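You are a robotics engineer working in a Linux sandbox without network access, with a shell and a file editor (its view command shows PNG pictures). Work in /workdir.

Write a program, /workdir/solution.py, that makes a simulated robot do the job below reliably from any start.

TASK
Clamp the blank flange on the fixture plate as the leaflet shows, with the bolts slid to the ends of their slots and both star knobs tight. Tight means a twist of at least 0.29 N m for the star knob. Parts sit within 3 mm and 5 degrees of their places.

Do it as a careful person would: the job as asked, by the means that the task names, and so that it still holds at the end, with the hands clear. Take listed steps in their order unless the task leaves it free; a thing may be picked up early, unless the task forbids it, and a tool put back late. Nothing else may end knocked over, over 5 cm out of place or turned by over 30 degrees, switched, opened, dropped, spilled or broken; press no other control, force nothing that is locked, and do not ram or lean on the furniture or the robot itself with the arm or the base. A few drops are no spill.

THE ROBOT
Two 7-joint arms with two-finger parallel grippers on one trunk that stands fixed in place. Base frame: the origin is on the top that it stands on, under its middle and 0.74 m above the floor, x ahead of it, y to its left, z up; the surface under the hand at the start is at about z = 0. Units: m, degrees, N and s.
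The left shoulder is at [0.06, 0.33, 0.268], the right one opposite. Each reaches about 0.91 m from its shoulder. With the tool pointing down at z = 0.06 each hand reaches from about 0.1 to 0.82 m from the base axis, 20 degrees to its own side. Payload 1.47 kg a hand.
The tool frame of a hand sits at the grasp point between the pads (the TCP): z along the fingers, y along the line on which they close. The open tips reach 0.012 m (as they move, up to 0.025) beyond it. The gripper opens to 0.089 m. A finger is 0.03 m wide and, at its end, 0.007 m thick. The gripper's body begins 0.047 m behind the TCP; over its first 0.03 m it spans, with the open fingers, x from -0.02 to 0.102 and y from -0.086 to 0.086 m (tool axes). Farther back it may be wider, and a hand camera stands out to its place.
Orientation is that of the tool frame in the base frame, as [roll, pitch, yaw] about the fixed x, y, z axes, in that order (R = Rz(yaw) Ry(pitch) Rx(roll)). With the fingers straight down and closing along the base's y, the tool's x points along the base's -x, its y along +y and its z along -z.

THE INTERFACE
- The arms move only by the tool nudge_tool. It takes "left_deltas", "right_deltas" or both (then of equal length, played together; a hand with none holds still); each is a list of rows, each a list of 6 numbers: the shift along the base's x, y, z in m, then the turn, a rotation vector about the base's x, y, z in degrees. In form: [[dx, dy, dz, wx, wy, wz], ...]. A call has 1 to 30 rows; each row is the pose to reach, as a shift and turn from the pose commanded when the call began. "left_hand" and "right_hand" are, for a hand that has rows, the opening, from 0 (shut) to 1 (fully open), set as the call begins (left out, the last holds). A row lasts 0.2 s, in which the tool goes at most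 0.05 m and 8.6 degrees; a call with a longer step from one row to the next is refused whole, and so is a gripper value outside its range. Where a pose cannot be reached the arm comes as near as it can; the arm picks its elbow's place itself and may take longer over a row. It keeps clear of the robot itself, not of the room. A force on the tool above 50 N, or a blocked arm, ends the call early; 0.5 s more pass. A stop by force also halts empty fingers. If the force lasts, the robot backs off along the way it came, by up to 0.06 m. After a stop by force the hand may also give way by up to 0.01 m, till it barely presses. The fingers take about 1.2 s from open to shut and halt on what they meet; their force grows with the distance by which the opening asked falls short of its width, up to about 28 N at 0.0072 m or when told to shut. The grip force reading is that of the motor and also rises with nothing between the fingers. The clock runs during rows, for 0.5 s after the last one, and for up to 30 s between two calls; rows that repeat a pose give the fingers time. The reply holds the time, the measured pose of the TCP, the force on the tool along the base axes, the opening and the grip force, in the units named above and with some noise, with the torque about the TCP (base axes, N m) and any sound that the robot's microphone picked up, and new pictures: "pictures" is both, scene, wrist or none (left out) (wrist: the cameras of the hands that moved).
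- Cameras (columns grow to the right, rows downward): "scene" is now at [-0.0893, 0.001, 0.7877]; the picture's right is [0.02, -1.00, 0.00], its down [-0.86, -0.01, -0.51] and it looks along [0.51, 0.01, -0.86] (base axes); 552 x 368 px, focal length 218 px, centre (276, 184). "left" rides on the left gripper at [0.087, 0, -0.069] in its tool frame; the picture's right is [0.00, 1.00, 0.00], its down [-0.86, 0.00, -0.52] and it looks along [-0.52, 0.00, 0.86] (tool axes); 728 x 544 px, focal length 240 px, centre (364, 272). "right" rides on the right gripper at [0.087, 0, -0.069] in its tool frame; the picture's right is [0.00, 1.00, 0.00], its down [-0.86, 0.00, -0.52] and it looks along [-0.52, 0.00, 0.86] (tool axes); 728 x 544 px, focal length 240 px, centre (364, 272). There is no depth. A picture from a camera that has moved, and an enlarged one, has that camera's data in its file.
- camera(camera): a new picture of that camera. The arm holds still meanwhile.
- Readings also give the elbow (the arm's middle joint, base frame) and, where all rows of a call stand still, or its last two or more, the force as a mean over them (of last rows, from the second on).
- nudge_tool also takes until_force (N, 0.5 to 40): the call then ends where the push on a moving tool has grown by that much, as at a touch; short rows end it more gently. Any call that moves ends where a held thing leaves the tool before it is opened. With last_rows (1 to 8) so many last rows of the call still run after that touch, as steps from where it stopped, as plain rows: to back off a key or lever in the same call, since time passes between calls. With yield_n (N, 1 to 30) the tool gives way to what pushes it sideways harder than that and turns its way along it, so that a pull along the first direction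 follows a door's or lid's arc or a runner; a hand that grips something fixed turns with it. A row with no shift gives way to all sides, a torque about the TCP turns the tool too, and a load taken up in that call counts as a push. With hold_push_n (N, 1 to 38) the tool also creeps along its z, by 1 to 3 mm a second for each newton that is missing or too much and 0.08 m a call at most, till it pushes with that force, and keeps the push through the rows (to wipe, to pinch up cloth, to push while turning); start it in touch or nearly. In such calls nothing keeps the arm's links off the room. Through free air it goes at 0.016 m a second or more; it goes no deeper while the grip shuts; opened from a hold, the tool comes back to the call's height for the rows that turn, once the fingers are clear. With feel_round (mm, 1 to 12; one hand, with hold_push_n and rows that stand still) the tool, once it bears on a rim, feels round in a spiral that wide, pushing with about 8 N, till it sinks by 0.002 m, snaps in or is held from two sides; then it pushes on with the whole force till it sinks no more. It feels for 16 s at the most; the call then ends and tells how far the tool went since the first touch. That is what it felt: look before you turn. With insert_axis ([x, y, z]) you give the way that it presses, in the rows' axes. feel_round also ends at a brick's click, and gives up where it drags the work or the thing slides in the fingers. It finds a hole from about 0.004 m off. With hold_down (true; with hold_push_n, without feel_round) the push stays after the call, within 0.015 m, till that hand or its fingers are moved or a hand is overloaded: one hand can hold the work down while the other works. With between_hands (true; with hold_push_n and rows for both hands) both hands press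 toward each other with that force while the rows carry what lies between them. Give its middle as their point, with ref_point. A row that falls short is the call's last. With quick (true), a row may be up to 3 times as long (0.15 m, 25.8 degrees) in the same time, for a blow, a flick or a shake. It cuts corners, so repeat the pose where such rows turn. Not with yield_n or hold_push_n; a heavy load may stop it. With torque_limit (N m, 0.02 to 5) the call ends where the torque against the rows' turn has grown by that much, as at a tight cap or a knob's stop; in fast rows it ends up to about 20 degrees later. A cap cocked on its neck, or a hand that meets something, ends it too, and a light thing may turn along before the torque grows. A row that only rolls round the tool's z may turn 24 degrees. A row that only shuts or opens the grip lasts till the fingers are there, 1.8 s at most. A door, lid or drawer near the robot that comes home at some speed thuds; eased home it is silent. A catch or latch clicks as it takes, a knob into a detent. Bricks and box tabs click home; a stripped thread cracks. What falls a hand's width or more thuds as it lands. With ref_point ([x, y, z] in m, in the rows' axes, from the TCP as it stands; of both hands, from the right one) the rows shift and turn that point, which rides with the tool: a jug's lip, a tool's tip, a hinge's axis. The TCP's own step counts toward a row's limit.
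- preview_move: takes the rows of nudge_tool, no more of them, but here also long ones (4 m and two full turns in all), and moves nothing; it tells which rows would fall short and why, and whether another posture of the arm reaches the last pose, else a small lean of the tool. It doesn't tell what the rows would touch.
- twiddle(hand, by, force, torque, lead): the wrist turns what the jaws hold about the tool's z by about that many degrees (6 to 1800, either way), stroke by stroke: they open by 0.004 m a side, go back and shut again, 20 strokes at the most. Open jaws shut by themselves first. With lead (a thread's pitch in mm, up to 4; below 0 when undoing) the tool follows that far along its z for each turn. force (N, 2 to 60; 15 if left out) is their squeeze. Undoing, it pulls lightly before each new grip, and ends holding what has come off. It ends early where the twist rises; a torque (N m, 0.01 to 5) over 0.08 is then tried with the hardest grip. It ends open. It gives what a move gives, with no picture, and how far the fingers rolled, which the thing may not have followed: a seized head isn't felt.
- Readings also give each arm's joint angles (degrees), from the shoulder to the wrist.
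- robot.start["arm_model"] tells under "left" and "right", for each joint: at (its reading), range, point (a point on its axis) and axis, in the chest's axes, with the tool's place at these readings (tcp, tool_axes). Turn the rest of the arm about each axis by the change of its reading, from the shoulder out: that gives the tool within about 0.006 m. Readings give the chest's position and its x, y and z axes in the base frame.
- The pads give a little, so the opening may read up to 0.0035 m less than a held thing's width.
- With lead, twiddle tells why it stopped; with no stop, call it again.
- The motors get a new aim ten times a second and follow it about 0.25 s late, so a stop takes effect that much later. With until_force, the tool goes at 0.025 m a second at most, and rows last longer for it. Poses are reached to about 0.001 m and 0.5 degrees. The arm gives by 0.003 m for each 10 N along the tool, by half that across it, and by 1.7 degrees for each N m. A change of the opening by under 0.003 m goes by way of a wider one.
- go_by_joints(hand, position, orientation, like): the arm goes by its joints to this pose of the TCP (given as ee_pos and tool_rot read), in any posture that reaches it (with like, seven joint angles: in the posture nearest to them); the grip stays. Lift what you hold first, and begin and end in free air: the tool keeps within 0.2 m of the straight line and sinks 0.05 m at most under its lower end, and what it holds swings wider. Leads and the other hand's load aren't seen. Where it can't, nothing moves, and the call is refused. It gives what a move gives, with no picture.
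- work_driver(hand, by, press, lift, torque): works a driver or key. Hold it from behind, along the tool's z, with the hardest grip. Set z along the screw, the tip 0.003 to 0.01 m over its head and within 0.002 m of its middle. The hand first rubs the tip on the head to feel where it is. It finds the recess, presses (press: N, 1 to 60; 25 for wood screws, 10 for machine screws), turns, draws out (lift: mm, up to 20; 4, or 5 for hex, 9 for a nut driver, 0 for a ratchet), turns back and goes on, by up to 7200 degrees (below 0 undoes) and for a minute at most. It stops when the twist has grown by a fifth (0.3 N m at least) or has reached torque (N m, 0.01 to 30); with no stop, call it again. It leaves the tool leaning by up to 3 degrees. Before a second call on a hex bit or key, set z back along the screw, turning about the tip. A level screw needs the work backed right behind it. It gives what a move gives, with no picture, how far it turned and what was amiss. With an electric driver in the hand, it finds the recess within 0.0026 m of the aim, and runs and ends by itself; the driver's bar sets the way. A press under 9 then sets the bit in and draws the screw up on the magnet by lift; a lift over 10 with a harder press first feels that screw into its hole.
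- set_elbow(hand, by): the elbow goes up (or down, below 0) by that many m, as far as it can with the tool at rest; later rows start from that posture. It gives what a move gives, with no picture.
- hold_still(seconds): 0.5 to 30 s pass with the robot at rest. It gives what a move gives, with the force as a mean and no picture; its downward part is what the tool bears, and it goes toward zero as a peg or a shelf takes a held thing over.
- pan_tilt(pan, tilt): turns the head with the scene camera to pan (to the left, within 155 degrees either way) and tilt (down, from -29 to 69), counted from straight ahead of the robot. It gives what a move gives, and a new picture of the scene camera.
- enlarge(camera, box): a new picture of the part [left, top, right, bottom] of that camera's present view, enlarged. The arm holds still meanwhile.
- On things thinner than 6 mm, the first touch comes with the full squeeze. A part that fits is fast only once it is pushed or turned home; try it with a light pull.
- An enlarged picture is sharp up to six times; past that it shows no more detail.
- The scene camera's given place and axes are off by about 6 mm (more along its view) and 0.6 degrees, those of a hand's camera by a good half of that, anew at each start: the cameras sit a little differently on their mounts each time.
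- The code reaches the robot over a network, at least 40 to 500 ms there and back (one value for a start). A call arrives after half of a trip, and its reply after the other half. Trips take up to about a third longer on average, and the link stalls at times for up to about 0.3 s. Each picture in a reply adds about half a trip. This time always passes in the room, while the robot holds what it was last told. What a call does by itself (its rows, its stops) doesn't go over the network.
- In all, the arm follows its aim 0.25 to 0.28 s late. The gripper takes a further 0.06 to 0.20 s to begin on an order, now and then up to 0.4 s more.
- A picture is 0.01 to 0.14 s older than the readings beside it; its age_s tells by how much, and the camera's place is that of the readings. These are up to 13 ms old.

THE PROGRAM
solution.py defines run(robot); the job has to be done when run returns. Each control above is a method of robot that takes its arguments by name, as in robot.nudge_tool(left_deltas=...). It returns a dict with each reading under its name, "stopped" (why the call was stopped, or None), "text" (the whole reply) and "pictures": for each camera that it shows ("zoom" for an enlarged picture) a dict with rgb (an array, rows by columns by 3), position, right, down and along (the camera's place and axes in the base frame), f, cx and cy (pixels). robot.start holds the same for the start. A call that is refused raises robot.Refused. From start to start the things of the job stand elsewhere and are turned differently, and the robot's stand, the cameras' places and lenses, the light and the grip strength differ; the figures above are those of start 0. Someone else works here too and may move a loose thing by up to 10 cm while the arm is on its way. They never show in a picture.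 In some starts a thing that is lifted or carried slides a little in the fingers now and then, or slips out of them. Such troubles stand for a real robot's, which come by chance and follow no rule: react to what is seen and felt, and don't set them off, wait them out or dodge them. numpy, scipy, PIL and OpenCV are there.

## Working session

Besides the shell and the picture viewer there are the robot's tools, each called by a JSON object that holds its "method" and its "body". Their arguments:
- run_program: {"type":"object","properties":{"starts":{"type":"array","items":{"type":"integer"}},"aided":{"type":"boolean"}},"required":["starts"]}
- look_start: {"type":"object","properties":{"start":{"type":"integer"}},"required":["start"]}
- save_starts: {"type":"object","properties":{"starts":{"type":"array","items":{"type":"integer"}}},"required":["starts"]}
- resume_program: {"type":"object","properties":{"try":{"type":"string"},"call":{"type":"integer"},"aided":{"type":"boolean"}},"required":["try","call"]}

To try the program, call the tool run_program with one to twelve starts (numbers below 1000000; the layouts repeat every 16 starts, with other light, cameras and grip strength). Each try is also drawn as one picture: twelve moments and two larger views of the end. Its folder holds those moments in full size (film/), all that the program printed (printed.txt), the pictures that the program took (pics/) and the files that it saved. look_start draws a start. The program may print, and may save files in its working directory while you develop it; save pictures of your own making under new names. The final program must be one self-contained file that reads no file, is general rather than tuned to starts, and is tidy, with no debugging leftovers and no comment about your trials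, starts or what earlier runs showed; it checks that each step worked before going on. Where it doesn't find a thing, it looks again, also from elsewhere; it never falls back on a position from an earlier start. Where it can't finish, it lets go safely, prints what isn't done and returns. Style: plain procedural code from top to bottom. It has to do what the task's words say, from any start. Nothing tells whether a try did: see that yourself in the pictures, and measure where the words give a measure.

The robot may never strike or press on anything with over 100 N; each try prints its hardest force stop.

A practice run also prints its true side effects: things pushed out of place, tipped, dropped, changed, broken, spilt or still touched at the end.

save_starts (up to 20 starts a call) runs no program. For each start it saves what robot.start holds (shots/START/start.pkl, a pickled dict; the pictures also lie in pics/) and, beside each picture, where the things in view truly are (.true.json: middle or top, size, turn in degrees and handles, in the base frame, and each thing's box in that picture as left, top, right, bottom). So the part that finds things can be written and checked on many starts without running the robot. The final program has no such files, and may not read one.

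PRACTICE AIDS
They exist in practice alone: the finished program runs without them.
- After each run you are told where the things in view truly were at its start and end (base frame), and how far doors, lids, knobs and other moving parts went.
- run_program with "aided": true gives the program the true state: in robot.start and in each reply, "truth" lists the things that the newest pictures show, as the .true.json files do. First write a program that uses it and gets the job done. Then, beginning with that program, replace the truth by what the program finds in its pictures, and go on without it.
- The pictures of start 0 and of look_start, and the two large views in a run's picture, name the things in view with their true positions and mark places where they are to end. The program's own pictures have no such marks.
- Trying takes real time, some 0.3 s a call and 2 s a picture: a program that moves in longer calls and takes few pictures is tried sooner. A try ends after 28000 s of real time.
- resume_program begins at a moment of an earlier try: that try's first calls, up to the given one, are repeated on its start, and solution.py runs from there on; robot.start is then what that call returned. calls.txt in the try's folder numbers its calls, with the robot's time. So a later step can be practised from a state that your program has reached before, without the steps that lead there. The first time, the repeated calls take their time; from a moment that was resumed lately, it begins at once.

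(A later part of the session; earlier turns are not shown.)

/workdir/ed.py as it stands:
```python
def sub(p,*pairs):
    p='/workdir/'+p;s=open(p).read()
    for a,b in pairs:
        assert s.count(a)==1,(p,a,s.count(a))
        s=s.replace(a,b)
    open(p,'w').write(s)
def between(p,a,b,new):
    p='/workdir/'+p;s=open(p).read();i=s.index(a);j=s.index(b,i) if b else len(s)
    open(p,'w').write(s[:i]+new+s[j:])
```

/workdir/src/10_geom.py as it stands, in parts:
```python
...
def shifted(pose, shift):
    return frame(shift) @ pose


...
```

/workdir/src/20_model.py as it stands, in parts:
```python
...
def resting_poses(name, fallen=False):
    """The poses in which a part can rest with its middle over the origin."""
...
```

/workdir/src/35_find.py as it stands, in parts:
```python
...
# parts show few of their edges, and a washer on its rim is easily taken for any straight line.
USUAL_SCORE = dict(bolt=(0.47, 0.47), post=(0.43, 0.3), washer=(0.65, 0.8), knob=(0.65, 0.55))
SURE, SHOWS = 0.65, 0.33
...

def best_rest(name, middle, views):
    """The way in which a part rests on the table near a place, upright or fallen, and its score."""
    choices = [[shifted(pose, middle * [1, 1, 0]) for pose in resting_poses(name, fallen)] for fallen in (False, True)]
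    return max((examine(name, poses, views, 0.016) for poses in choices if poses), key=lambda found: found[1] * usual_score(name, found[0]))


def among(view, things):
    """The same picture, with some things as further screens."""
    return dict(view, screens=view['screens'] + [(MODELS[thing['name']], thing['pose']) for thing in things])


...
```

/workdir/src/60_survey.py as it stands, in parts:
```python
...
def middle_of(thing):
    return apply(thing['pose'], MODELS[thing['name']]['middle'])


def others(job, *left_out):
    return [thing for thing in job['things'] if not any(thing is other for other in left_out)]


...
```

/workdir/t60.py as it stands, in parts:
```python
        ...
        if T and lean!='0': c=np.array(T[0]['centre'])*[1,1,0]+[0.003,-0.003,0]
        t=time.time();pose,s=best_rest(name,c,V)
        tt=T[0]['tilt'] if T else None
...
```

```bash
cd /workdir; cat src/60_survey.py; cat build.sh
```

```text
# ---------------------------------------------------------------- looking

def hand_view(job, hand, point=None, half_width=None):
    """A picture of a hand's camera; given a point, an enlarged one that shows half_width to its sides."""
    tool = tool_pose(job, hand)
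    pose, lens = tool @ job['mounts'][hand], job['robot'].start['pictures'][hand]
    if point is None:
        picture = call(job, 'camera', camera=hand)['pictures'][hand]
    else:
        size, local = np.array(lens['rgb'].shape[1::-1]), apply(inverse(pose), point)
        half = size / size[1] * np.clip(half_width * lens['f'] / local[2], size[1] / 12, size[1] / 2)
        middle = np.clip(local[:2] / local[2] * lens['f'] + (lens['cx'], lens['cy']), half, size - half)
        picture = call(job, 'enlarge', camera=hand, box=np.r_[middle - half, middle + half].tolist())['pictures']['zoom']
    fingers = gripper_shape(round(opening_of(job, hand) / MM), with_camera=False)
    return dict(view_of(picture, pose, [(fingers, tool)]), hand=hand, tool=tool, **job['tints'][hand])


def scene_view(picture):
    pose = frame(picture['position'])
    pose[:3, :3] = Rotation.from_matrix(np.c_[picture['right'], picture['down'], picture['along']]).as_matrix()
    return view_of(picture, pose)


def middle_of(thing):
    return apply(thing['pose'], MODELS[thing['name']]['middle'])


def others(job, *left_out):
    return [thing for thing in job['things'] if not any(thing is other for other in left_out)]


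def clear_the_view(job):
    """Lifts both hands over the leaflet's height, opens them and takes them to the sides."""
    for hand in HANDS:
        here = tool_pose(job, hand)
        glide(job, hand, shifted(here, UP * max(0.0, 0.33 - here[2, 3])), **{f'{hand}_hand': 1.0})
    for hand in sorted(HANDS, key=lambda hand: tool_pose(job, hand)[1, 3] * INWARD[hand]):
        park(job, hand)


def find_standing(name, view, middles, reach, yaws):
    """Where a large thing stands in a picture of the scene camera, and how well it matches."""
    model, shifts = MODELS[name], level_shifts(*reach, 0.006)
    guesses = [best_match(model, [frame(middle, UP * yaw) for yaw in yaws], [view], shifts, 0.007)[0] for middle in middles]
    poses = [fit(model, guess, [view], [8, 8, 0, 0, 0, 4], reaches=(10, 7, 5)) for guess in guesses]
    return max(((pose, match(model, pose, [view], 0.004)) for pose in poses), key=lambda found: found[1])


def find_plate_and_leaflet(job):
    """The rough places of the plate and the leaflet, from the scene camera."""
    for pan, tilt in ((0, 56), (20, 62), (-20, 50), (0, 44)):
        view = scene_view(call(job, 'pan_tilt', pan=pan, tilt=tilt)['pictures']['scene'])
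        plate, plate_score = find_standing('plate', view, [(0.35, y, 0) for y in np.linspace(-0.4, 0.4, 5)], (0.16, 0.1), range(-20, 21, 4))
        behind = [apply(plate, (0.3, y, 0)) for y in np.linspace(-0.3, 0.3, 5)]
        leaflet, leaflet_score = find_standing('leaflet', view, behind, (0.16, 0.08), range(-32, 33, 4))
        if plate_score > 0.24 and leaflet_score > 0.35:
            job['plate'], job['leaflet'] = dict(name='plate', pose=plate), dict(name='leaflet', pose=leaflet)
            job['things'] += [job['plate'], job['leaflet']]
            return
    raise Trouble('the plate and the leaflet are not to be seen')


def nearer_hand(job, point):
    return min(HANDS, key=lambda hand: bearing(job, hand, point)[0])


def look_at_plate(job, hand, turn):
    """Close pictures of the plate from four sides."""
    radius, heading = bearing(job, hand, job['plate']['pose'][:3, 3])
    return [hand_view(job, hand) for yaw in (-130, -45, 45, 130)
            if travel(job, hand, around(job, hand, np.clip(radius, 0.24, 0.64), heading, 0.105, yaw + turn))]


def look_over_table(job, hand, turn):
    """Pictures of the table from above, round an arm's axis."""
    stations = [(0.36, heading, 0.3, 0, 20) for heading in (70, 25, -20)] + [(0.24, heading, 0.19, 0, 5) for heading in (-35, 20, 75)]
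    return [hand_view(job, hand) for radius, heading, *rest in stations
            if travel(job, hand, around(job, hand, radius, heading + turn, *rest))]


def look_at(job, point, half_width, count, height=0.14):
    """Pictures of a place from several sides, with the nearer hand."""
    hand = min(HANDS, key=lambda hand: bearing(job, hand, point)[0] - 0.2 * (hand not in job['parked']))
    radius, heading = bearing(job, hand, point)
    ready_fingers(job, hand, FULLY_OPEN)
    views = []
    for yaw, aside in ((-60, 0), (60, 0), (0, 0), (-120, 0), (120, 0), (-20, -20), (20, -35)):
        pose = around(job, hand, np.clip(radius, 0.22, 0.64), heading + aside, height, yaw)
        if len(views) < count and travel(job, hand, pose):
            views.append(hand_view(job, hand, point, half_width))
    return views


def missing(job):
    """How many of each part are not found."""
    return {name: count - sum(thing['name'] == name for thing in job['things']) for name, count in COUNTS.items()}


def find_parts(job, views, middle, reach, fallen=False):
    """Adds the missing parts that some pictures show; a fallen or doubtful one gets a closer look first."""
    found = detect(views, job['things'], missing(job), middle, reach, fallen)
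    job['things'] += found
    for part in found:
        if fallen or part['score'] < SURE:
            close = look_at(job, middle_of(part), 2.5 * MODELS[part['name']]['radius'], 2)
            views += close
            part['pose'], part['score'] = best_rest(part['name'], middle_of(part), [among(view, others(job, part)) for view in close])
            if part['score'] < SURE:
                job['things'] = others(job, part)


def search_table(job, views, fallen=False):
    find_parts(job, views, apply(job['plate']['pose'], (0, -0.04, 0)), (0.34, 0.62), fallen)


def measure_on_plate(job, part, views):
    """Measures a part on the plate afresh, by its edges alone; gives the share of them that the pictures show."""
    views = [dict(among(view, others(job, part)), table=None) for view in views]
    yaws = range(0, PERIODS['knob'], 10) if part['name'] == 'knob' else (0,)
    pose, _ = examine(part['name'], [part['pose'] @ frame(turn=UP * yaw) for yaw in yaws], views, 0.008)
    views = best_views(views, MODELS[part['name']], pose, 4)
    score = match(MODELS[part['name']], pose, views, 0.0008) if views else 0.0
    if score > SHOWS:
        part['pose'] = pose
    return score


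def search_plate(job, name, seats):
    """Adds a missing part that has dropped into one of some seats, or onto the plate or what is fitted there."""
    model, fixture = MODELS[name], [job['plate'], *job['seated'].values()]
    views = [among(view, fixture) for view in look_at(job, middle_of(job['plate']), 0.2, 3, height=0.17)]
    guesses = [best_match(model, [shifted(pose, seed) for pose in resting_poses(name, fallen)], views, level_shifts(0.016, 0.016, 0.004), 0.004)
               for seed in ledges(fixture, views, model['colour']) for fallen in (False, True)]
    settled = [settle(model, pose, views)[0] for pose, _ in sorted(guesses, key=lambda guess: -guess[1])[:24]]
    poses = seats + [pose for pose in settled if has_room(job['things'], dict(name=name, pose=pose))]
    for pose in sorted(poses, key=lambda pose: -match(model, pose, views, 0.001))[:2]:
        part = dict(name=name, pose=pose)
        if measure_on_plate(job, part, look_at(job, middle_of(part), model['radius'] + 0.025, 3, height=0.17)) > 0.45:
            job['things'].append(part)
            return


def survey(job):
    """Measures the plate and the cameras' mounts, and finds all loose things."""
    views = []
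    for turn in (0, 20, -20):
        for hand in HANDS:
            views += look_at_plate(job, hand, turn) + look_over_table(job, hand, turn)
        plate, mounts, score = calibrate(job['plate']['pose'], views)
        if score < 0.4:
            continue
        job['plate']['pose'], job['mounts'] = plate, mounts
        for hand in HANDS:
            own = [view for view in views if view['hand'] == hand]
            for view in own:
                view['pose'] = view['tool'] @ mounts[hand]
            job['tints'][hand] = dict(table=table_colour([among(view, job['things']) for view in own], plate))
        measure_leaflet(job, views)
        views = [dict(view, **job['tints'][view['hand']]) for view in views]
        search_table(job, views)
        if not any(missing(job).values()):
            return
    if not all(job['tints'].values()):
        raise Trouble('the plate could not be measured')


def measure_leaflet(job, views):
    model, pose = MODELS['leaflet'], job['leaflet']['pose']
    views = sorted((dict(view, table=None) for view in views), key=lambda view: -share_seen(view, model, pose))[:4]
    pose, _ = best_match(model, [pose @ frame(turn=UP * yaw) for yaw in range(-4, 5, 2)], views, level_shifts(0.04, 0.024, 0.004), 0.005)
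    job['leaflet']['pose'] = fit(model, pose, views, [5, 5, 0, 0, 0, 2], reaches=(6, 4, 3))
#!/bin/sh
cd /workdir
if [ "$1" = final ]; then cat src/*.py > solution.py; else cat src/*.py devtail.py $1 > solution.py; fi
python3 -m py_compile solution.py && wc -l solution.py
```

```bash
cd /workdir; cat > /tmp/e.py <<'EOF'
from ed import *
sub('src/35_find.py',
 ('''def best_rest(name, middle, views):
    """The way in which a part rests on the table near a place, upright or fallen, and its score."""
    choices = [[shifted(pose, middle * [1, 1, 0]) for pose in resting_poses(name, fallen)] for fallen in (False, True)]
''','''def best_rest(name, middle, views, fallen):
    """How a part rests on the table near a place, and its score; one that is not known to have fallen may also be upright."""
    choices = [[shifted(pose, middle * [1, 1, 0]) for pose in resting_poses(name, way)] for way in {fallen, True}]
'''),
 ("washer=(0.65, 0.8)","washer=(0.65, 0.9)"))
sub('src/60_survey.py',
 ('''            part['pose'], part['score'] = best_rest(part['name'], middle_of(part), [among(view, others(job, part)) for view in close])
''','''            close = [among(view, others(job, part)) for view in close]
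            part['pose'], part['score'] = best_rest(part['name'], middle_of(part), close, fallen)
'''))
EOF
PYTHONPATH=. python3 /tmp/e.py; sed -i 's/best_rest(name,c,V)/best_rest(name,c,V,lean!="0")/' t60.py; ./build.sh; cat core.py | head -30
(OMP_NUM_THREADS=1 timeout 560 python3 t60.py 0 > /tmp/o0.txt 2>&1 &  OMP_NUM_THREADS=1 timeout 560 python3 t60.py 1 > /tmp/o1.txt 2>&1; wait); grep -c ok /tmp/o0.txt /tmp/o1.txt; grep -v "^ok" /tmp/o0.txt /tmp/o1.txt; grep washer /tmp/o?.txt
```

```text
1871 solution.py
import glob,json,pickle,time,sys
from PIL import Image
for _f in sorted(glob.glob('/workdir/src/*.py')): exec(compile(open(_f).read(),_f,'exec'))
np.set_printoptions(precision=4,suppress=True,linewidth=170)
def picpose(p):
    T=frame(p['position']);U,_,V=np.linalg.svd(np.c_[p['right'],p['down'],p['along']]);T[:3,:3]=U@V;return T
def rgb_of(v): return np.clip(v['image']**2,0,255).astype(np.uint8)
def overlay(v,items,scale=1,im=None):
    im=cv2.resize(rgb_of(v),None,fx=scale,fy=scale,interpolation=cv2.INTER_CUBIC) if im is None else im
    for m,pose,*c in items:
        e=unhidden(m,pose,v,facing_edges(m,pose,v))
        for u in (project(v,apply(pose,e[:,:3]))+0.5)*scale-0.5: cv2.circle(im,(int(round(u[0])),int(round(u[1]))),1 if scale*v['f']>600 else 0,c[0] if c else (0,255,0),-1)
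    return im
def wire(v,body,pose,im,scale=1,col=(255,255,0)):
    C=body['corners'].reshape(-1,8,3)
    for c in C:
        for a,b in [(i,(i+1)%4) for i in range(4)]+[(4+i,4+(i+1)%4) for i in range(4)]+[(i,i+4) for i in range(4)]:
            P=apply(pose,np.linspace(c[a],c[b],20));P=P[apply(inverse(v['pose']),P)[:,2]>0.01]
            if len(P)>1: cv2.polylines(im,[(project(v,P)*scale).clip(-5000,5000).astype(np.int32)],False,col,1)
    return im
def sheet(ims,cols,name='/workdir/pics/m.png',w=None):
    if w: ims=[cv2.resize(i,(w,int(w*ims[0].shape[0]/ims[0].shape[1])),interpolation=cv2.INTER_AREA) for i in ims]
    ims=list(ims)+[np.zeros_like(ims[0])]*(-len(ims)%cols)
    Image.fromarray(np.concatenate([np.concatenate(ims[i:i+cols],1) for i in range(0,len(ims),cols)])).save(name)
/tmp/o0.txt:52
/tmp/o1.txt:49
/tmp/o1.txt:BAD 027_start1037 131 post 90 0.66 true 90 -> 90 0.00 err 4.3 0s
/tmp/o1.txt:BAD 029_start3023 268 strap 90 0.45 true 0 -> 90 0.63 err 10.0 4s
/tmp/o0.txt:ok  029_start3013 481 washer 90 0.59 true None -> 90 0.47  1s
/tmp/o0.txt:ok  029_start3019 493 washer 90 0.67 true None -> 90 0.30  1s
/tmp/o0.txt:ok  029_start3019 531 washer 90 0.74 true None -> 90 0.61  1s
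/tmp/o0.txt:ok  029_start3019 569 washer 90 0.78 true None -> 90 0.54  1s
/tmp/o0.txt:ok  029_start3022 423 washer 90 0.73 true None -> 90 0.46  1s
/tmp/o0.txt:ok  029_start3022 487 washer 90 0.77 true None -> 90 0.38  1s
/tmp/o0.txt:ok  029_start3022 523 washer 90 0.75 true None -> 90 0.33  1s
/tmp/o0.txt:ok  029_start3022 542 washer 90 1.15 true None -> 90 0.53  1s
/tmp/o0.txt:ok  029_start3022 565 washer 90 1.20 true None -> 90 0.48  1s
/tmp/o0.txt:ok  031_start3111 50 washer 0 0.59 true 0 -> 0 1.46 err 0.8 2s
/tmp/o1.txt:ok  029_start3010 590 washer 90 1.58 true None -> 90 0.01  2s
/tmp/o1.txt:ok  029_start3017 576 washer 90 0.68 true None -> 90 0.48  0s
/tmp/o1.txt:ok  029_start3020 418 washer 90 0.42 true None -> 90 0.24  2s
/tmp/o1.txt:ok  029_start3020 470 washer 90 0.42 true None -> 90 0.09  1s
/tmp/o1.txt:ok  029_start3020 503 washer 90 0.56 true None -> 90 0.31  1s
/tmp/o1.txt:ok  029_start3020 552 washer 90 0.54 true None -> 90 0.31  1s
/tmp/o1.txt:ok  029_start3023 391 washer 90 0.63 true None -> 90 0.23  1s
/tmp/o1.txt:ok  029_start3023 410 washer 90 1.02 true None -> 90 0.17  0s
/tmp/o1.txt:ok  029_start3023 444 washer 90 0.63 true None -> 90 0.29  1s
```

```bash
cd /workdir; grep -n "^\[1[2-4][0-9]\]" runs/027_start1037/debug.txt | cut -c1-220 | head -30; sed -n 125,145p runs/027_start1037/calls.txt | cut -c1-160
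```

```text
36:[126] detect post(0.458,0.234,0) 0.49
37:[131] detect post(0.465,0.210,90) 0.66
38:[131] find_again last [0.4176 0.2928 0.    ]
39:[131] plan_step left cost 3.2 relay None open 0.038 at [ 0.2664  0.251  -0.    ] pitch 10 yaw 45
40:[135] confirm True 1.36 moved [0.2 0.5 0. ] err [ 0.6  0.5 -0.6] yaw 0.2 tilt 0.0/0
41:[139] take width 0.0236 z 0.0419 F [ 0.   0.7 -0.2]
42:[141] measure_hold change [-0.  -0.2 -0.1] [0.  0.1 0. ] err [-0.1  0.3 -1. ] yaw 0.2 tilt 0.3/0
43:[144] measure_hold change [ 0.4 -0.1  2. ] [0. 0. 0.] err [ 0.1  0.1 -1. ] yaw 0.1 tilt 0.2/0
44:[147] push_to left [ -0.1   0.  -13.7] F [-0.4  1.3  0.2] stop
45:[148]    stop nudge_tool {'hold_push_n': 7, 'feel_round': 4, 'insert_axis': [0, 0, -1]} stopped in row 3 (left hand): it sank and bears again, or is held from two sides; the commanded pose is now the measured one []
46:[148] lower True off [-0.2  0.4  0.2]
125 255.0 s go_by_joints
126 255.1 s enlarge
127 259.4 s nudge_tool
128 261.4 s go_by_joints
129 261.5 s enlarge
130 264.8 s go_by_joints
131 264.9 s enlarge
132 287.2 s nudge_tool
133 290.1 s go_by_joints
134 290.1 s preview_move
135 290.2 s enlarge
136 292.3 s nudge_tool
137 294.1 s nudge_tool
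138 295.3 s nudge_tool
139 296.7 s nudge_tool
140 299.5 s nudge_tool
141 299.6 s enlarge
142 302.0 s go_by_joints
143 304.6 s go_by_joints
144 304.7 s enlarge
145 306.5 s nudge_tool
```

{"method": "run_program", "body": {"starts": [4000,4001,4002,4003,4004,4005,4006,4007], "aided": true}}

```text
start 4000: the program ran to its end; ended at 879 s after 492 calls; force stops 0; side effects: none; picture: runs/032_start4000/film.png
truly, at the start (base frame, m): centring plug middle [0.177, 0.086, 0.023], turned 138.0 degrees; blank flange middle [0.459, 0.442, 0.016], turned 14.0 degrees; heel post middle [0.369, 0.296, 0.02], turned -12.0 degrees; slot bolt middle [0.362, -0.402, 0.039], turned -164.0 degrees; clamp strap middle [0.513, -0.228, 0.007], turned 117.0 degrees; thick washer middle [0.429, -0.09, 0.004], turned -49.0 degrees; heel post middle [0.194, 0.296, 0.02], turned -94.0 degrees; slot bolt middle [0.377, -0.215, 0.039], turned 136.0 degrees; clamp strap middle [0.363, -0.321, 0.007], turned -175.0 degrees; thick washer middle [0.509, -0.327, 0.004], turned 34.0 degrees; star knob middle [0.17, -0.248, 0.015], turned 35.0 degrees; star knob middle [0.198, -0.332, 0.015], turned -132.0 degrees; leaflet middle [0.607, 0.069, 0.133], turned -95.0 degrees; pin holder middle [0.265, 0.37, 0.011], turned -90.0 degrees
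truly, at the end (base frame, m): centring plug middle [0.34, 0.07, 0.043], turned 169.0 degrees; blank flange middle [0.34, 0.07, 0.06], turned -49.0 degrees; heel post middle [0.34, 0.198, 0.042], turned -73.0 degrees; clamp strap middle [0.34, 0.166, 0.061], turned 90.0 degrees; heel post middle [0.34, -0.058, 0.042], turned -122.0 degrees; slot bolt middle [0.339, 0.157, 0.052], turned 177.0 degrees; clamp strap middle [0.34, -0.026, 0.061], turned -89.0 degrees; thick washer middle [0.34, 0.157, 0.072], turned 122.0 degrees; star knob middle [0.34, -0.017, 0.091], turned -44.0 degrees; star knob middle [0.339, 0.157, 0.091], turned -114.0 degrees
The flange is clamped and both knobs are tight.
cpu 203 MB 367

start 4001: the program ran to its end; ended at 934 s after 510 calls; force stops 0; side effects: none; picture: runs/032_start4001/film.png
truly, at the start (base frame, m): centring plug middle [0.209, 0.253, 0.023], turned -155.0 degrees; blank flange middle [0.092, 0.166, 0.016], turned -165.0 degrees; heel post middle [0.317, 0.424, 0.02], turned 14.0 degrees; slot bolt middle [0.159, -0.101, 0.039], turned 178.0 degrees; clamp strap middle [0.342, -0.191, 0.007], turned -143.0 degrees; thick washer middle [0.156, -0.019, 0.004], turned -170.0 degrees; heel post middle [0.302, 0.289, 0.02], turned 121.0 degrees; slot bolt middle [0.263, -0.157, 0.039], turned 85.0 degrees; clamp strap middle [0.092, 0.018, 0.007], turned -74.0 degrees; thick washer middle [0.179, -0.198, 0.004], turned 176.0 degrees; star knob middle [0.245, -0.296, 0.015], turned -90.0 degrees; leaflet middle [0.557, 0.11, 0.133], turned -86.0 degrees; pin holder middle [0.215, 0.37, 0.011], turned -90.0 degrees
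truly, at the end (base frame, m): centring plug middle [0.29, 0.07, 0.043], turned -124.0 degrees; blank flange middle [0.29, 0.07, 0.06], turned -134.0 degrees; heel post middle [0.29, 0.198, 0.042], turned -37.0 degrees; clamp strap middle [0.29, 0.166, 0.061], turned 89.0 degrees; thick washer middle [0.29, 0.157, 0.072], turned -172.0 degrees; heel post middle [0.29, -0.058, 0.042], turned 61.0 degrees; clamp strap middle [0.29, -0.025, 0.061], turned -90.0 degrees; star knob middle [0.289, -0.017, 0.091], turned -114.0 degrees; star knob middle [0.289, 0.157, 0.091], turned 12.0 degrees
The flange is clamped and both knobs are tight.
cpu 245 MB 374

start 4002: the program ran to its end; ended at 1048 s after 497 calls; force stops 0; side effects: none; picture: runs/032_start4002/film.png
truly, at the start (base frame, m): centring plug middle [0.34, 0.403, 0.023], turned 103.0 degrees; blank flange middle [0.394, 0.532, 0.016], turned -1.0 degrees; heel post middle [0.145, 0.176, 0.02], turned -36.0 degrees; slot bolt middle [0.427, -0.168, 0.039], turned -138.0 degrees; clamp strap middle [0.258, -0.202, 0.007], turned 120.0 degrees; thick washer middle [0.352, -0.244, 0.004], turned -88.0 degrees; heel post middle [0.427, 0.306, 0.02], turned 123.0 degrees; slot bolt middle [0.148, -0.194, 0.039], turned -84.0 degrees; clamp strap middle [0.568, -0.147, 0.007], turned -172.0 degrees; thick washer middle [0.478, -0.164, 0.004], turned 28.0 degrees; star knob middle [0.388, -0.056, 0.015], turned 151.0 degrees; star knob middle [0.195, -0.329, 0.015], turned 96.0 degrees; pin holder middle [0.265, 0.47, 0.011], turned -90.0 degrees; leaflet middle [0.594, 0.191, 0.133], turned -92.0 degrees
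truly, at the end (base frame, m): centring plug middle [0.34, 0.17, 0.043], turned 75.0 degrees; blank flange middle [0.34, 0.17, 0.06], turned -62.0 degrees; heel post middle [0.34, 0.042, 0.042], turned -64.0 degrees; slot bolt middle [0.339, 0.257, 0.052], turned -3.0 degrees; clamp strap middle [0.34, 0.075, 0.061], turned -90.0 degrees; heel post middle [0.34, 0.298, 0.042], turned 33.0 degrees; clamp strap middle [0.34, 0.265, 0.061], turned 89.0 degrees; thick washer middle [0.34, 0.257, 0.072], turned 88.0 degrees; star knob middle [0.339, 0.257, 0.091], turned 71.0 degrees; star knob middle [0.339, 0.083, 0.091], turned 77.0 degrees; pin holder middle [0.265, 0.47, 0.011], turned -90.0 degrees
The flange is clamped and both knobs are tight.
cpu 249 MB 368

start 4003: the program ran to its end; ended at 920 s after 504 calls; force stops 0; side effects: none; picture: runs/032_start4003/film.png
truly, at the start (base frame, m): centring plug middle [0.155, 0.232, 0.023], turned -92.0 degrees; blank flange middle [0.402, 0.215, 0.016], turned -177.0 degrees; heel post middle [0.333, 0.379, 0.02], turned -75.0 degrees; slot bolt middle [0.106, -0.088, 0.039], turned -41.0 degrees; clamp strap middle [0.377, -0.437, 0.007], turned 45.0 degrees; thick washer middle [0.153, -0.338, 0.004], turned 96.0 degrees; heel post middle [0.163, 0.084, 0.02], turned -61.0 degrees; slot bolt middle [0.34, -0.35, 0.039], turned 41.0 degrees; clamp strap middle [0.226, -0.34, 0.007], turned 95.0 degrees; thick washer middle [0.195, -0.199, 0.004], turned -44.0 degrees; star knob middle [0.345, -0.271, 0.015], turned -93.0 degrees; leaflet middle [0.544, -0.087, 0.133], turned -87.0 degrees; pin holder middle [0.265, 0.27, 0.011], turned -90.0 degrees
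truly, at the end (base frame, m): centring plug middle [0.34, -0.03, 0.043], turned -95.0 degrees; blank flange middle [0.34, -0.03, 0.06], turned 152.0 degrees; heel post middle [0.34, -0.158, 0.042], turned -137.0 degrees; slot bolt middle [0.34, -0.117, 0.052], turned -3.0 degrees; clamp strap middle [0.34, 0.066, 0.061], turned 90.0 degrees; heel post middle [0.34, 0.098, 0.042], turned -61.0 degrees; slot bolt middle [0.339, 0.057, 0.052], turned 87.0 degrees; clamp strap middle [0.339, -0.126, 0.061], turned -89.0 degrees; thick washer middle [0.34, 0.057, 0.072], turned -15.0 degrees; star knob middle [0.34, -0.117, 0.091], turned 81.0 degrees; star knob middle [0.339, 0.057, 0.091], turned -115.0 degrees
The flange is clamped and both knobs are tight.
cpu 199 MB 384

start 4004: the program ran to its end; ended at 938 s after 474 calls; force stops 0; side effects: none; picture: runs/032_start4004/film.png
truly, at the start (base frame, m): centring plug middle [0.163, 0.25, 0.023], turned 86.0 degrees; blank flange middle [0.561, 0.491, 0.016], turned -174.0 degrees; slot bolt middle [0.407, -0.108, 0.039], turned 110.0 degrees; clamp strap middle [0.18, 0.062, 0.007], turned -102.0 degrees; thick washer middle [0.388, -0.18, 0.004], turned 1.0 degrees; heel post middle [0.345, 0.413, 0.02], turned -29.0 degrees; slot bolt middle [0.422, -0.038, 0.039], turned -117.0 degrees; clamp strap middle [0.498, -0.098, 0.007], turned 5.0 degrees; thick washer middle [0.287, -0.233, 0.004], turned 75.0 degrees; star knob middle [0.15, -0.056, 0.015], turned -77.0 degrees; star knob middle [0.23, -0.079, 0.015], turned -42.0 degrees; leaflet middle [0.613, 0.164, 0.133], turned -92.0 degrees; pin holder middle [0.265, 0.47, 0.011], turned -90.0 degrees
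truly, at the end (base frame, m): centring plug middle [0.34, 0.17, 0.043], turned 147.0 degrees; blank flange middle [0.34, 0.17, 0.06], turned 125.0 degrees; heel post middle [0.34, 0.042, 0.042], turned -97.0 degrees; slot bolt middle [0.339, 0.257, 0.052], turned 86.0 degrees; clamp strap middle [0.34, 0.265, 0.061], turned 89.0 degrees; thick washer middle [0.34, 0.257, 0.072], turned -29.0 degrees; heel post middle [0.34, 0.298, 0.042], turned -89.0 degrees; clamp strap middle [0.34, 0.074, 0.061], turned -90.0 degrees; star knob middle [0.339, 0.257, 0.091], turned -94.0 degrees; star knob middle [0.339, 0.083, 0.091], turned -102.0 degrees; pin holder middle [0.265, 0.47, 0.011], turned -90.0 degrees
The flange is clamped and both knobs are tight.
cpu 236 MB 378

start 4005: the program ran to its end; ended at 1013 s after 507 calls; force stops 0; side effects: none; picture: runs/032_start4005/film.png
truly, at the start (base frame, m): centring plug middle [0.097, 0.226, 0.023], turned 45.0 degrees; blank flange middle [0.443, 0.401, 0.016], turned -21.0 degrees; heel post middle [0.328, 0.468, 0.02], turned -60.0 degrees; slot bolt middle [0.413, -0.141, 0.039], turned -79.0 degrees; clamp strap middle [0.273, -0.182, 0.007], turned -19.0 degrees; thick washer middle [0.081, -0.099, 0.004], turned 59.0 degrees; heel post middle [0.44, 0.122, 0.02], turned 4.0 degrees; slot bolt middle [0.189, 0.1, 0.039], turned -41.0 degrees; clamp strap middle [0.293, -0.421, 0.007], turned -122.0 degrees; thick washer middle [0.282, -0.325, 0.004], turned -81.0 degrees; star knob middle [0.495, -0.239, 0.015], turned 2.0 degrees; star knob middle [0.395, -0.301, 0.015], turned 90.0 degrees; leaflet middle [0.605, 0.078, 0.133], turned -91.0 degrees; pin holder middle [0.265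, 0.37, 0.011], turned -90.0 degrees
truly, at the end (base frame, m): centring plug middle [0.34, 0.07, 0.043], turned 105.0 degrees; blank flange middle [0.34, 0.07, 0.06], turned -83.0 degrees; heel post middle [0.34, 0.198, 0.042], turned -149.0 degrees; clamp strap middle [0.34, 0.166, 0.061], turned 90.0 degrees; thick washer middle [0.34, -0.017, 0.072], turned 86.0 degrees; heel post middle [0.34, -0.058, 0.042], turned 124.0 degrees; slot bolt middle [0.339, -0.017, 0.052], turned -94.0 degrees; clamp strap middle [0.34, -0.026, 0.061], turned -90.0 degrees; thick washer middle [0.34, 0.157, 0.072], turned 8.0 degrees; star knob middle [0.339, 0.157, 0.091], turned 9.0 degrees; star knob middle [0.339, -0.017, 0.091], turned 20.0 degrees
the strap is not where it was; trying again
the washer is not where it was; trying again
The flange is clamped and both knobs are tight.
cpu 202 MB 369

start 4006: the program ran to its end; ended at 829 s after 462 calls; force stops 0; side effects: none; picture: runs/032_start4006/film.png
truly, at the start (base frame, m): centring plug middle [0.418, 0.506, 0.023], turned 1.0 degrees; blank flange middle [0.445, 0.381, 0.016], turned -89.0 degrees; heel post middle [0.195, 0.174, 0.02], turned -94.0 degrees; slot bolt middle [0.149, -0.199, 0.039], turned 57.0 degrees; clamp strap middle [0.34, -0.318, 0.007], turned -172.0 degrees; thick washer middle [0.478, -0.235, 0.004], turned 49.0 degrees; heel post middle [0.189, 0.31, 0.02], turned 14.0 degrees; slot bolt middle [0.239, 0.025, 0.039], turned 109.0 degrees; clamp strap middle [0.438, -0.128, 0.007], turned 120.0 degrees; thick washer middle [0.226, -0.124, 0.004], turned 56.0 degrees; star knob middle [0.424, -0.38, 0.015], turned 176.0 degrees; star knob middle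 [0.123, -0.078, 0.015], turned -128.0 degrees; leaflet middle [0.601, 0.044, 0.133], turned -90.0 degrees; pin holder middle [0.265, 0.37, 0.011], turned -90.0 degrees
truly, at the end (base frame, m): centring plug middle [0.34, 0.07, 0.043], turned -59.0 degrees; blank flange middle [0.34, 0.07, 0.06], turned -120.0 degrees; heel post middle [0.34, 0.198, 0.042], turned -6.0 degrees; clamp strap middle [0.34, -0.026, 0.061], turned -89.0 degrees; thick washer middle [0.34, 0.157, 0.072], turned 138.0 degrees; heel post middle [0.34, -0.058, 0.042], turned 104.0 degrees; slot bolt middle [0.339, 0.157, 0.052], turned 87.0 degrees; clamp strap middle [0.34, 0.165, 0.061], turned 90.0 degrees; star knob middle [0.339, 0.157, 0.091], turned -165.0 degrees; star knob middle [0.34, -0.017, 0.091], turned 141.0 degrees
The flange is clamped and both knobs are tight.
cpu 198 MB 369

start 4007: the program ran to its end; ended at 1089 s after 501 calls; force stops 0; side effects: none; picture: runs/032_start4007/film.png
truly, at the start (base frame, m): centring plug middle [0.101, 0.089, 0.023], turned -61.0 degrees; blank flange middle [0.437, 0.15, 0.016], turned -115.0 degrees; heel post middle [0.09, -0.107, 0.02], turned -10.0 degrees; slot bolt middle [0.447, -0.176, 0.039], turned 168.0 degrees; clamp strap middle [0.276, -0.774, 0.007], turned 117.0 degrees; thick washer middle [0.243, -0.453, 0.004], turned -70.0 degrees; heel post middle [0.169, -0.134, 0.02], turned -10.0 degrees; slot bolt middle [0.187, -0.269, 0.039], turned -7.0 degrees; clamp strap middle [0.33, -0.517, 0.007], turned 67.0 degrees; thick washer middle [0.176, -0.612, 0.004], turned 178.0 degrees; star knob middle [0.107, -0.473, 0.015], turned 35.0 degrees; star knob middle [0.307, -0.657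, 0.015], turned -15.0 degrees; pin holder middle [0.265, 0.07, 0.011], turned -90.0 degrees; leaflet middle [0.6, -0.331, 0.133], turned -97.0 degrees
truly, at the end (base frame, m): centring plug middle [0.34, -0.23, 0.043], turned 91.0 degrees; blank flange middle [0.34, -0.23, 0.06], turned -144.0 degrees; heel post middle [0.34, -0.358, 0.042], turned -126.0 degrees; slot bolt middle [0.339, -0.143, 0.052], turned 177.0 degrees; clamp strap middle [0.34, -0.134, 0.061], turned 90.0 degrees; thick washer middle [0.34, -0.317, 0.072], turned 51.0 degrees; heel post middle [0.34, -0.102, 0.042], turned 27.0 degrees; clamp strap middle [0.34, -0.326, 0.061], turned -90.0 degrees; thick washer middle [0.34, -0.143, 0.072], turned -33.0 degrees; star knob middle [0.34, -0.317, 0.091], turned 76.0 degrees; star knob middle [0.339, -0.143, 0.091], turned 3.0 degrees
The flange is clamped and both knobs are tight.
cpu 215 MB 380
```

```bash
cd /workdir; cat t47.py | head -20; grep -h "raises\|REFUSED\|relay True\|screw_tight\|CRASH\|search_plate" runs/032_*/debug.txt | cut -c1-200; ls runs/032_start4000; cp -r src old/src_032
```

```text
from data import *
for d in sorted(glob.glob('runs/02[567]_start*')):
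    log=pickle.load(open(d+'/log.pkl','rb'));snaps=pickle.load(open(d+'/snap.pkl','rb'))
    job=pickle.loads(snaps[-1][2]);P=job['plate']['pose']
    T=[r['truth'] for n,k,r in log if r.get('truth') and r.get('pictures')][-3:]
    last={}
    for tr in T:
        for t in tr:
            if t['name'] in('clamp strap','slot bolt','star knob'): last[t['name'][-5:].strip(),int(np.sign(t['centre'][1]-P[1,3]))]=t
    s=' '.join(f"{k[0]}{k[1]:+d} x{(t['centre'][0]-round(P[0,3],2))*1000:+.0f} y{(t['centre'][1]-round(P[1,3],2))*1000:+.0f}"+(f" a{t['yaw']:+.0f}" if k[0]=='strap' else '') for k,t in sorted(last.items()))
    own=' '.join(f"{wrap(yaw_of(job['seated']['strap',sd]['pose'])-yaw_of(seat_of(job,'strap',sd))):+.1f}" for sd in(1,-1))
    print(d[-4:],s,'| own',own)
[279] plan_step right cost 10.1 relay True open 0.059 at [ 0.1973 -0.3326  0.    ] pitch 30 yaw 60
[374] screw_tight z 0.0770 M [-0.02 -0.01  0.53]
[377] plan_step right cost 10.1 relay True open 0.059 at [ 0.1698 -0.2477  0.    ] pitch 30 yaw 60
[472] screw_tight z 0.0764 M [-0.04 -0.03  0.51]
[485] screw_tight z 0.0764 M [0.18 0.18 0.59]
[390] screw_tight z 0.0762 M [-0.02  0.01  0.52]
[393] plan_step right cost 8.9 relay True open 0.059 at [ 0.2449 -0.296   0.    ] pitch 20 yaw -0
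[490] screw_tight z 0.0754 M [0.1  0.03 0.48]
[503] screw_tight z 0.0761 M [-0.25 -0.25  0.54]
[380] screw_tight z 0.0759 M [0.03 0.   0.46]
[383] plan_step right cost 10.7 relay True open 0.059 at [ 0.1953 -0.3296 -0.    ] pitch 30 yaw -0
[476] screw_tight z 0.0757 M [0.02 0.05 0.44]
[492] screw_tight z 0.0760 M [-0.17 -0.03  0.55]
[269] plan_step right cost 18.4 relay True open 0.089 at [ 0.1527 -0.3377  0.    ] pitch 30 yaw 60
[384] screw_tight z 0.0760 M [-0.07 -0.08  0.51]
[387] plan_step right cost 10.2 relay True open 0.059 at [ 0.1518 -0.4258 -0.    ] pitch 30 yaw 60
[483] screw_tight z 0.0763 M [-0.01 -0.02  0.45]
[497] screw_tight z 0.0760 M [-0.09 -0.11  0.48]
[378] screw_tight z 0.0762 M [ 0.   -0.02  1.1 ]
[456] screw_tight z 0.0756 M [ 0.03 -0.06  0.58]
[469] screw_tight z 0.0751 M [-0.03 -0.09  1.07]
[209] let_down raises Trouble the strap is not where it was
[209] try_step raises Trouble the strap is not where it was
[278] take raises Trouble the washer is not where it was
[278] try_step raises Trouble the washer is not where it was
[408] screw_tight z 0.0763 M [0.03 0.01 0.49]
[487] screw_tight z 0.0759 M [-0.09 -0.09  0.54]
[500] screw_tight z 0.0763 M [0.16 0.03 0.58]
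[363] screw_tight z 0.0763 M [ 0.02 -0.01  0.48]
[442] screw_tight z 0.0763 M [0.03 0.05 0.48]
[455] screw_tight z 0.0763 M [-0.09  0.    0.58]
[371] screw_tight z 0.0762 M [0.01 0.03 0.6 ]
[374] plan_step right cost 9.9 relay True open 0.059 at [ 0.1084 -0.473  -0.    ] pitch 20 yaw -60
[482] screw_tight z 0.0766 M [-0.02 -0.02  0.5 ]
[495] screw_tight z 0.0757 M [0.06 0.01 0.6 ]
calls.txt
debug.txt
film
film.png
log.pkl
pics
printed.txt
snap.pkl
solution.py
```

```bash
cd /workdir; cat src/10_geom.py src/20_model.py
```

```text
"""Clamps the blank flange on the drilling fixture, in the order of the leaflet."""
import functools
import itertools

import cv2
import numpy as np
from scipy import ndimage
from scipy.spatial import ConvexHull
from scipy.spatial.transform import Rotation

MM = 0.001
UP = np.array([0.0, 0.0, 1.0])
STEEL, DARK, RED, GOLD, BLUE = range(5)


# ---------------------------------------------------------------- poses (4 x 4 matrices)

def frame(position=(0, 0, 0), turn=(0, 0, 0)):
    """The pose at a position, turned by a rotation vector in degrees."""
    pose = np.eye(4)
    pose[:3, :3] = cv2.Rodrigues(np.radians(np.array(turn, float)))[0]
    pose[:3, 3] = position
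    return pose


def apply(pose, points):
    return np.asarray(points, float) @ pose[:3, :3].T + pose[:3, 3]


def inverse(pose):
    return np.linalg.inv(pose)


def turn_of(pose):
    return Rotation.from_matrix(pose[:3, :3]).as_rotvec(degrees=True)


def yaw_of(pose):
    return np.degrees(np.arctan2(pose[1, 0], pose[0, 0]))


def lean_of(pose):
    """Degrees between a pose's z and the upright."""
    return np.degrees(np.arccos(np.clip(pose[2, 2], -1, 1)))


def wrap(angle, period=360.0):
    return (angle + period / 2) % period - period / 2


def unit(vectors):
    vectors = np.asarray(vectors, float)
    return vectors / (np.linalg.norm(vectors, axis=-1, keepdims=True) + 1e-12)


def shifted(pose, shift):
    return frame(shift) @ pose


def pointing_down(position, yaw):
    """The tool pose with the fingers straight down and the camera on the side of yaw."""
    return frame(position, (0, 0, yaw)) @ frame(turn=(180, 0, 0))



# ---------------------------------------------------------------- shapes (given in mm, kept in m)

def circle(radius, x=0.0, y=0.0, corners=32):
    angles = (np.arange(corners) + 0.5) * 2 * np.pi / corners
    return np.c_[x + radius * np.cos(angles), y + radius * np.sin(angles)]


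def star(outer, inner):
    angles = np.arange(60) * 2 * np.pi / 60
    radii = inner + (outer - inner) * (1 + np.cos(6 * angles)) / 2
    return np.c_[radii * np.cos(angles), radii * np.sin(angles)]


def oblong(xs, ys):
    (x0, x1), (y0, y1) = sorted(xs), sorted(ys)
    return np.array([[x0, y0], [x1, y0], [x1, y1], [x0, y1]])


def solid(outline, z0, z1, colour=STEEL, top=None):
    """An anticlockwise outline drawn up from z0 to z1, where it may have become another."""
    lower, upper = np.c_[outline, [z0] * len(outline)], np.c_[outline if top is None else top, [z1] * len(outline)]
    return dict(lower=lower * MM, upper=upper * MM, colour=colour)


def block(xs, ys, zs, colour=STEEL):
    return solid(oblong(xs, ys), *sorted(zs), colour)


def turned(profile, colour=STEEL, x=0.0, y=0.0):
    """A round body from its (radius, height) profile."""
    return [solid(circle(r0, x, y), z0, z1, colour, circle(r1, x, y))
            for (r0, z0), (r1, z1) in zip(profile, profile[1:]) if z1 > z0]


def hull(solids):
    """The bounding planes and the corners of some solids, for sight lines and clearances."""
    corners = [np.r_[body['lower'], body['upper']] for body in solids]
    planes = [np.unique(ConvexHull(points).equations.round(6), axis=0) for points in corners]
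    corners = np.concatenate(corners)
    box = dict(planes=np.c_[np.r_[np.eye(3), -np.eye(3)], np.r_[-corners.max(0), corners.min(0)]], first=[0])
    return dict(planes=np.concatenate(planes), first=np.cumsum([0] + [len(p) for p in planes[:-1]]), corners=corners, box=box)


def gaps(body, points):
    """How far each point lies outside a hull; negative inside."""
    heights = body['planes'][:, :3] @ points.T + body['planes'][:, 3:]
    return np.maximum.reduceat(heights, body['first']).min(0)


def crossed(body, points, eye):
    """For each solid of a hull and each point, whether the solid lies between the point and the eye."""
    heights = body['planes'][:, :3] @ points.T + body['planes'][:, 3:] + 0.1 * MM
    slopes = body['planes'][:, :3] @ (eye - points).T + 1e-12
    enter = np.maximum.reduceat(np.where(slopes < 0, -heights / slopes, 0), body['first'])
    leave = np.minimum.reduceat(np.where(slopes > 0, -heights / slopes, 1), body['first'])
    return enter < leave


def spread(a, b, step):
    """Points at even distances of about step along the line from a to b."""
    count = max(1, round(np.linalg.norm(b - a) / step))
    return a + (b - a) * ((np.arange(count) + 0.5) / count)[:, None]


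def shape(solids, holes=(), step=2.0):
    """A model: its hull, points along its edges and points on its faces.

    A hole is (radius, x, y, height of its mouth, 1 if that looks up, else -1)."""
    step *= MM
    edges, skin = [], []

    def add_edge(a, b, normal_a, normal_b, crease, owner):
        points = spread(a, b, step)
        edges.extend(np.r_[point, (b - a) / len(points), normal_a, normal_b, crease, owner] for point in points)

    for owner, body in enumerate(solids):
        lower, upper = body['lower'], body['upper']
        normals = unit(np.cross(np.roll(lower, -1, 0) - lower, upper - lower))
        walked = 0.0
        for i, normal in enumerate(normals):
            j = (i + 1) % len(lower)
            add_edge(lower[i], lower[j], normal, -UP, True, owner)
            add_edge(upper[i], upper[j], normal, UP, True, owner)
            add_edge(lower[j], upper[j], normal, normals[j], normal @ normals[j] < 0.5, owner)
            length = np.linalg.norm(lower[j] - lower[i])
            for share in np.arange(-walked % (2 * step), length, 2 * step) / length:
                ends = [ring[i] + (ring[j] - ring[i]) * share for ring in (lower, upper)]
                skin.extend(np.r_[point, normal, body['colour'], owner] for point in spread(*ends, 2 * step))
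            walked += length
        for ring, normal in ((lower, -UP), (upper, UP)):
            lines = [spread(ring[:, k].min(keepdims=True), ring[:, k].max(keepdims=True), 2 * step)[:, 0] for k in range(3)]
            for x, y, z in itertools.product(*lines):
                within = cv2.pointPolygonTest(ring[:, :2].astype(np.float32), (x, y), False) > 0
                if within and all(np.hypot(x / MM - hole[1], y / MM - hole[2]) > hole[0] for hole in holes):
                    skin.append(np.r_[x, y, z, normal, body['colour'], owner])
    for radius, x, y, z, side in holes:
        ring = np.c_[circle(radius, x, y, 24), np.full(24, z)] * MM
        for a, b in zip(ring, np.roll(ring, -1, 0)):
            add_edge(a, b, side * UP, side * UP, True, -1)
    model, edges, skin = hull(solids), np.array(edges), np.array(skin)
    middle = (model['corners'].min(0) + model['corners'].max(0)) / 2
    return dict(model, edges=edges, skin=skin, middle=middle, colour=int(skin[:, 6].max()),
                radius=np.linalg.norm(model['corners'] - middle, axis=1).max())


def through(radius, x, height):
    """Both mouths of a hole that runs through a part."""
    return [(radius, x, 0, height, 1), (radius, x, 0, 0, -1)]


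def plate_shape():
    solids = [block((-85, 75), (-74.3, 74.3), (0, 34))]
    holes = [(10.6, 0, 0, 34, 1)]
    for side in (1, -1):
        solids += [block((-85, 75), (99.7 * side, 155 * side), (0, 34)),
                   block((-85, 12), (74.3 * side, 99.7 * side), (0, 12)),
                   block((12, 75), (74.3 * side, 99.7 * side), (0, 34)),
                   block((-50, 12), (74.3 * side, 80.5 * side), (22, 34)),
                   block((-50, 12), (93.5 * side, 99.7 * side), (22, 34)),
                   block((-12, 12), (155 * side, 179 * side), (0, 6))]
        solids += turned([(7.8, 34), (7.8, 43.4)], x=55 * side) + turned([(7.8, 34), (7.8, 43.4)], y=55 * side)
        holes.append((6.1, 0, 128 * side, 34, 1))
    return shape(solids, holes, 4)


MODELS = {
    'plate': plate_shape(),
    'leaflet': shape([solid(oblong((-96, 96), (-210, 210)), 0, 265, top=oblong((38, 40), (-210, 210)))], step=8),
    'mast': shape(turned([(46, 0), (46, 50), (30, 50), (30, 600)]), step=6),
    'column': shape(turned([(64, 0), (64, 18), (46, 18), (46, 150), (64, 170), (64, 340)]), step=5),
    'keep_off': shape(turned([(65, 0), (73, 17), (80, 27), (84, 40), (84, 340)]), step=4),
    'holder': shape([block((-28, 28), (-80, 80), (0, 22), BLUE)], step=3),
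    'bolt': shape([block((-11.8, 11.8), (-11.8, 11.8), (0, 7.7), DARK)] + turned([(5.8, 7.7), (5.8, 58)], DARK)
                  + turned([(5.85, 58), (5.85, 76.5), (5, 78)])),
    'post': shape(turned([(5.8, 0), (5.8, 12.2), (11.7, 12.2), (11.7, 31.8), (3.9, 31.8), (3.9, 38.8)])),
    'plug': shape(turned([(9.6, 0), (9.6, 14), (14.8, 14), (14.8, 43.8), (12.9, 46)], GOLD)),
    'flange': shape(turned([(65, 0), (65, 10), (24, 10), (24, 32)]), through(15.2, 0, 32), 3),
    'strap': shape([solid([[-44.5, -14], [28.5, -14], [44.5, -8], [44.5, 8], [28.5, 14], [-44.5, 14]], 0, 14, DARK)],
                   through(7.7, 8.5, 14) + through(4.7, -32.3, 14)),
    'washer': shape(turned([(13.7, 0), (13.7, 8)]), through(7.4, 0, 8)),
    'knob': shape(turned([(11.8, 0), (11.8, 17.3)]) + [solid(star(24.9, 18.8), 17.3, 29.2, RED, star(24.2, 18.1))]),
}


# What stands loose on the table, large things first, and the turn after which each looks the same.
COUNTS = dict(holder=1, flange=1, knob=2, plug=1, strap=2, bolt=2, post=2, washer=2)
PERIODS = dict(holder=180, knob=60, strap=360, bolt=90)

# The turns that take a part from upright into the other ways in which it can lie.
FALLS = dict(bolt=[(0, 94.9, 0)], post=[(0, 90, 0)], plug=[(0, 90, 0), (0, 180, 0)], flange=[(0, 180, 0)],
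             strap=[(90, 0, 0), (-90, 0, 0)], washer=[(0, 90, 0)], knob=[(56, 0, 0), (90, 0, 0), (180, 0, 0)], holder=[])


def resting_poses(name, fallen=False):
    """The poses in which a part can rest with its middle over the origin."""
    model, poses = MODELS[name], []
    for turn in FALLS[name] if fallen else [(0, 0, 0)]:
        pose = frame(turn=turn) @ frame(-model['middle'])
        corners = apply(pose, model['corners'])
        period = 360 if 0 < lean_of(pose) < 179 else PERIODS.get(name, 1)
        count = int(np.ceil(np.radians(period) * np.hypot(*corners.T[:2]).max() / 0.007))
        poses += [frame(-UP * corners[:, 2].min(), UP * yaw) @ pose for yaw in np.arange(count) * period / count]
    return poses


def tip_reach(opening):
    """How far the finger tips stand beyond the TCP."""
    return np.interp(opening, [0, 0.027, 0.044, 0.0525, 0.071, 0.089], [0.025, 0.0252, 0.024, 0.0226, 0.0187, 0.012])


@functools.cache
def gripper_shape(opening_mm, with_camera=True):
    """The gripper in the tool frame."""
    half, tip = opening_mm / 2, tip_reach(opening_mm * MM) / MM
    solids = [block((-25, 25), (-50, 50), (-47, -80)), block((-38, 38), (-50, 50), (-80, -150)),
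              block((-45, 45), (-45, 45), (-150, -230)), block((-58, -30), (-18, 18), (-80, -118))]
    for side in (1, -1):
        solids += [block((-15, 15), (side * half, side * (half + 7)), (tip, tip - 50)),
                   block((-12, 12), (side * half, side * (half + 12.5)), (tip - 12, tip - 50)),
                   block((-13, 13), (side * (half + 2), side * (half + 21)), (tip - 40, tip - 62)),
                   block((-13, 13), (side * half / 2, side * (half + 44)), (tip - 60, tip - 105))]
    if with_camera:
        solids += [block((78, 118), (-22, 22), (-60, -97)), block((30, 78), (-15, 15), (-78, -97))]
    return hull(solids)
```

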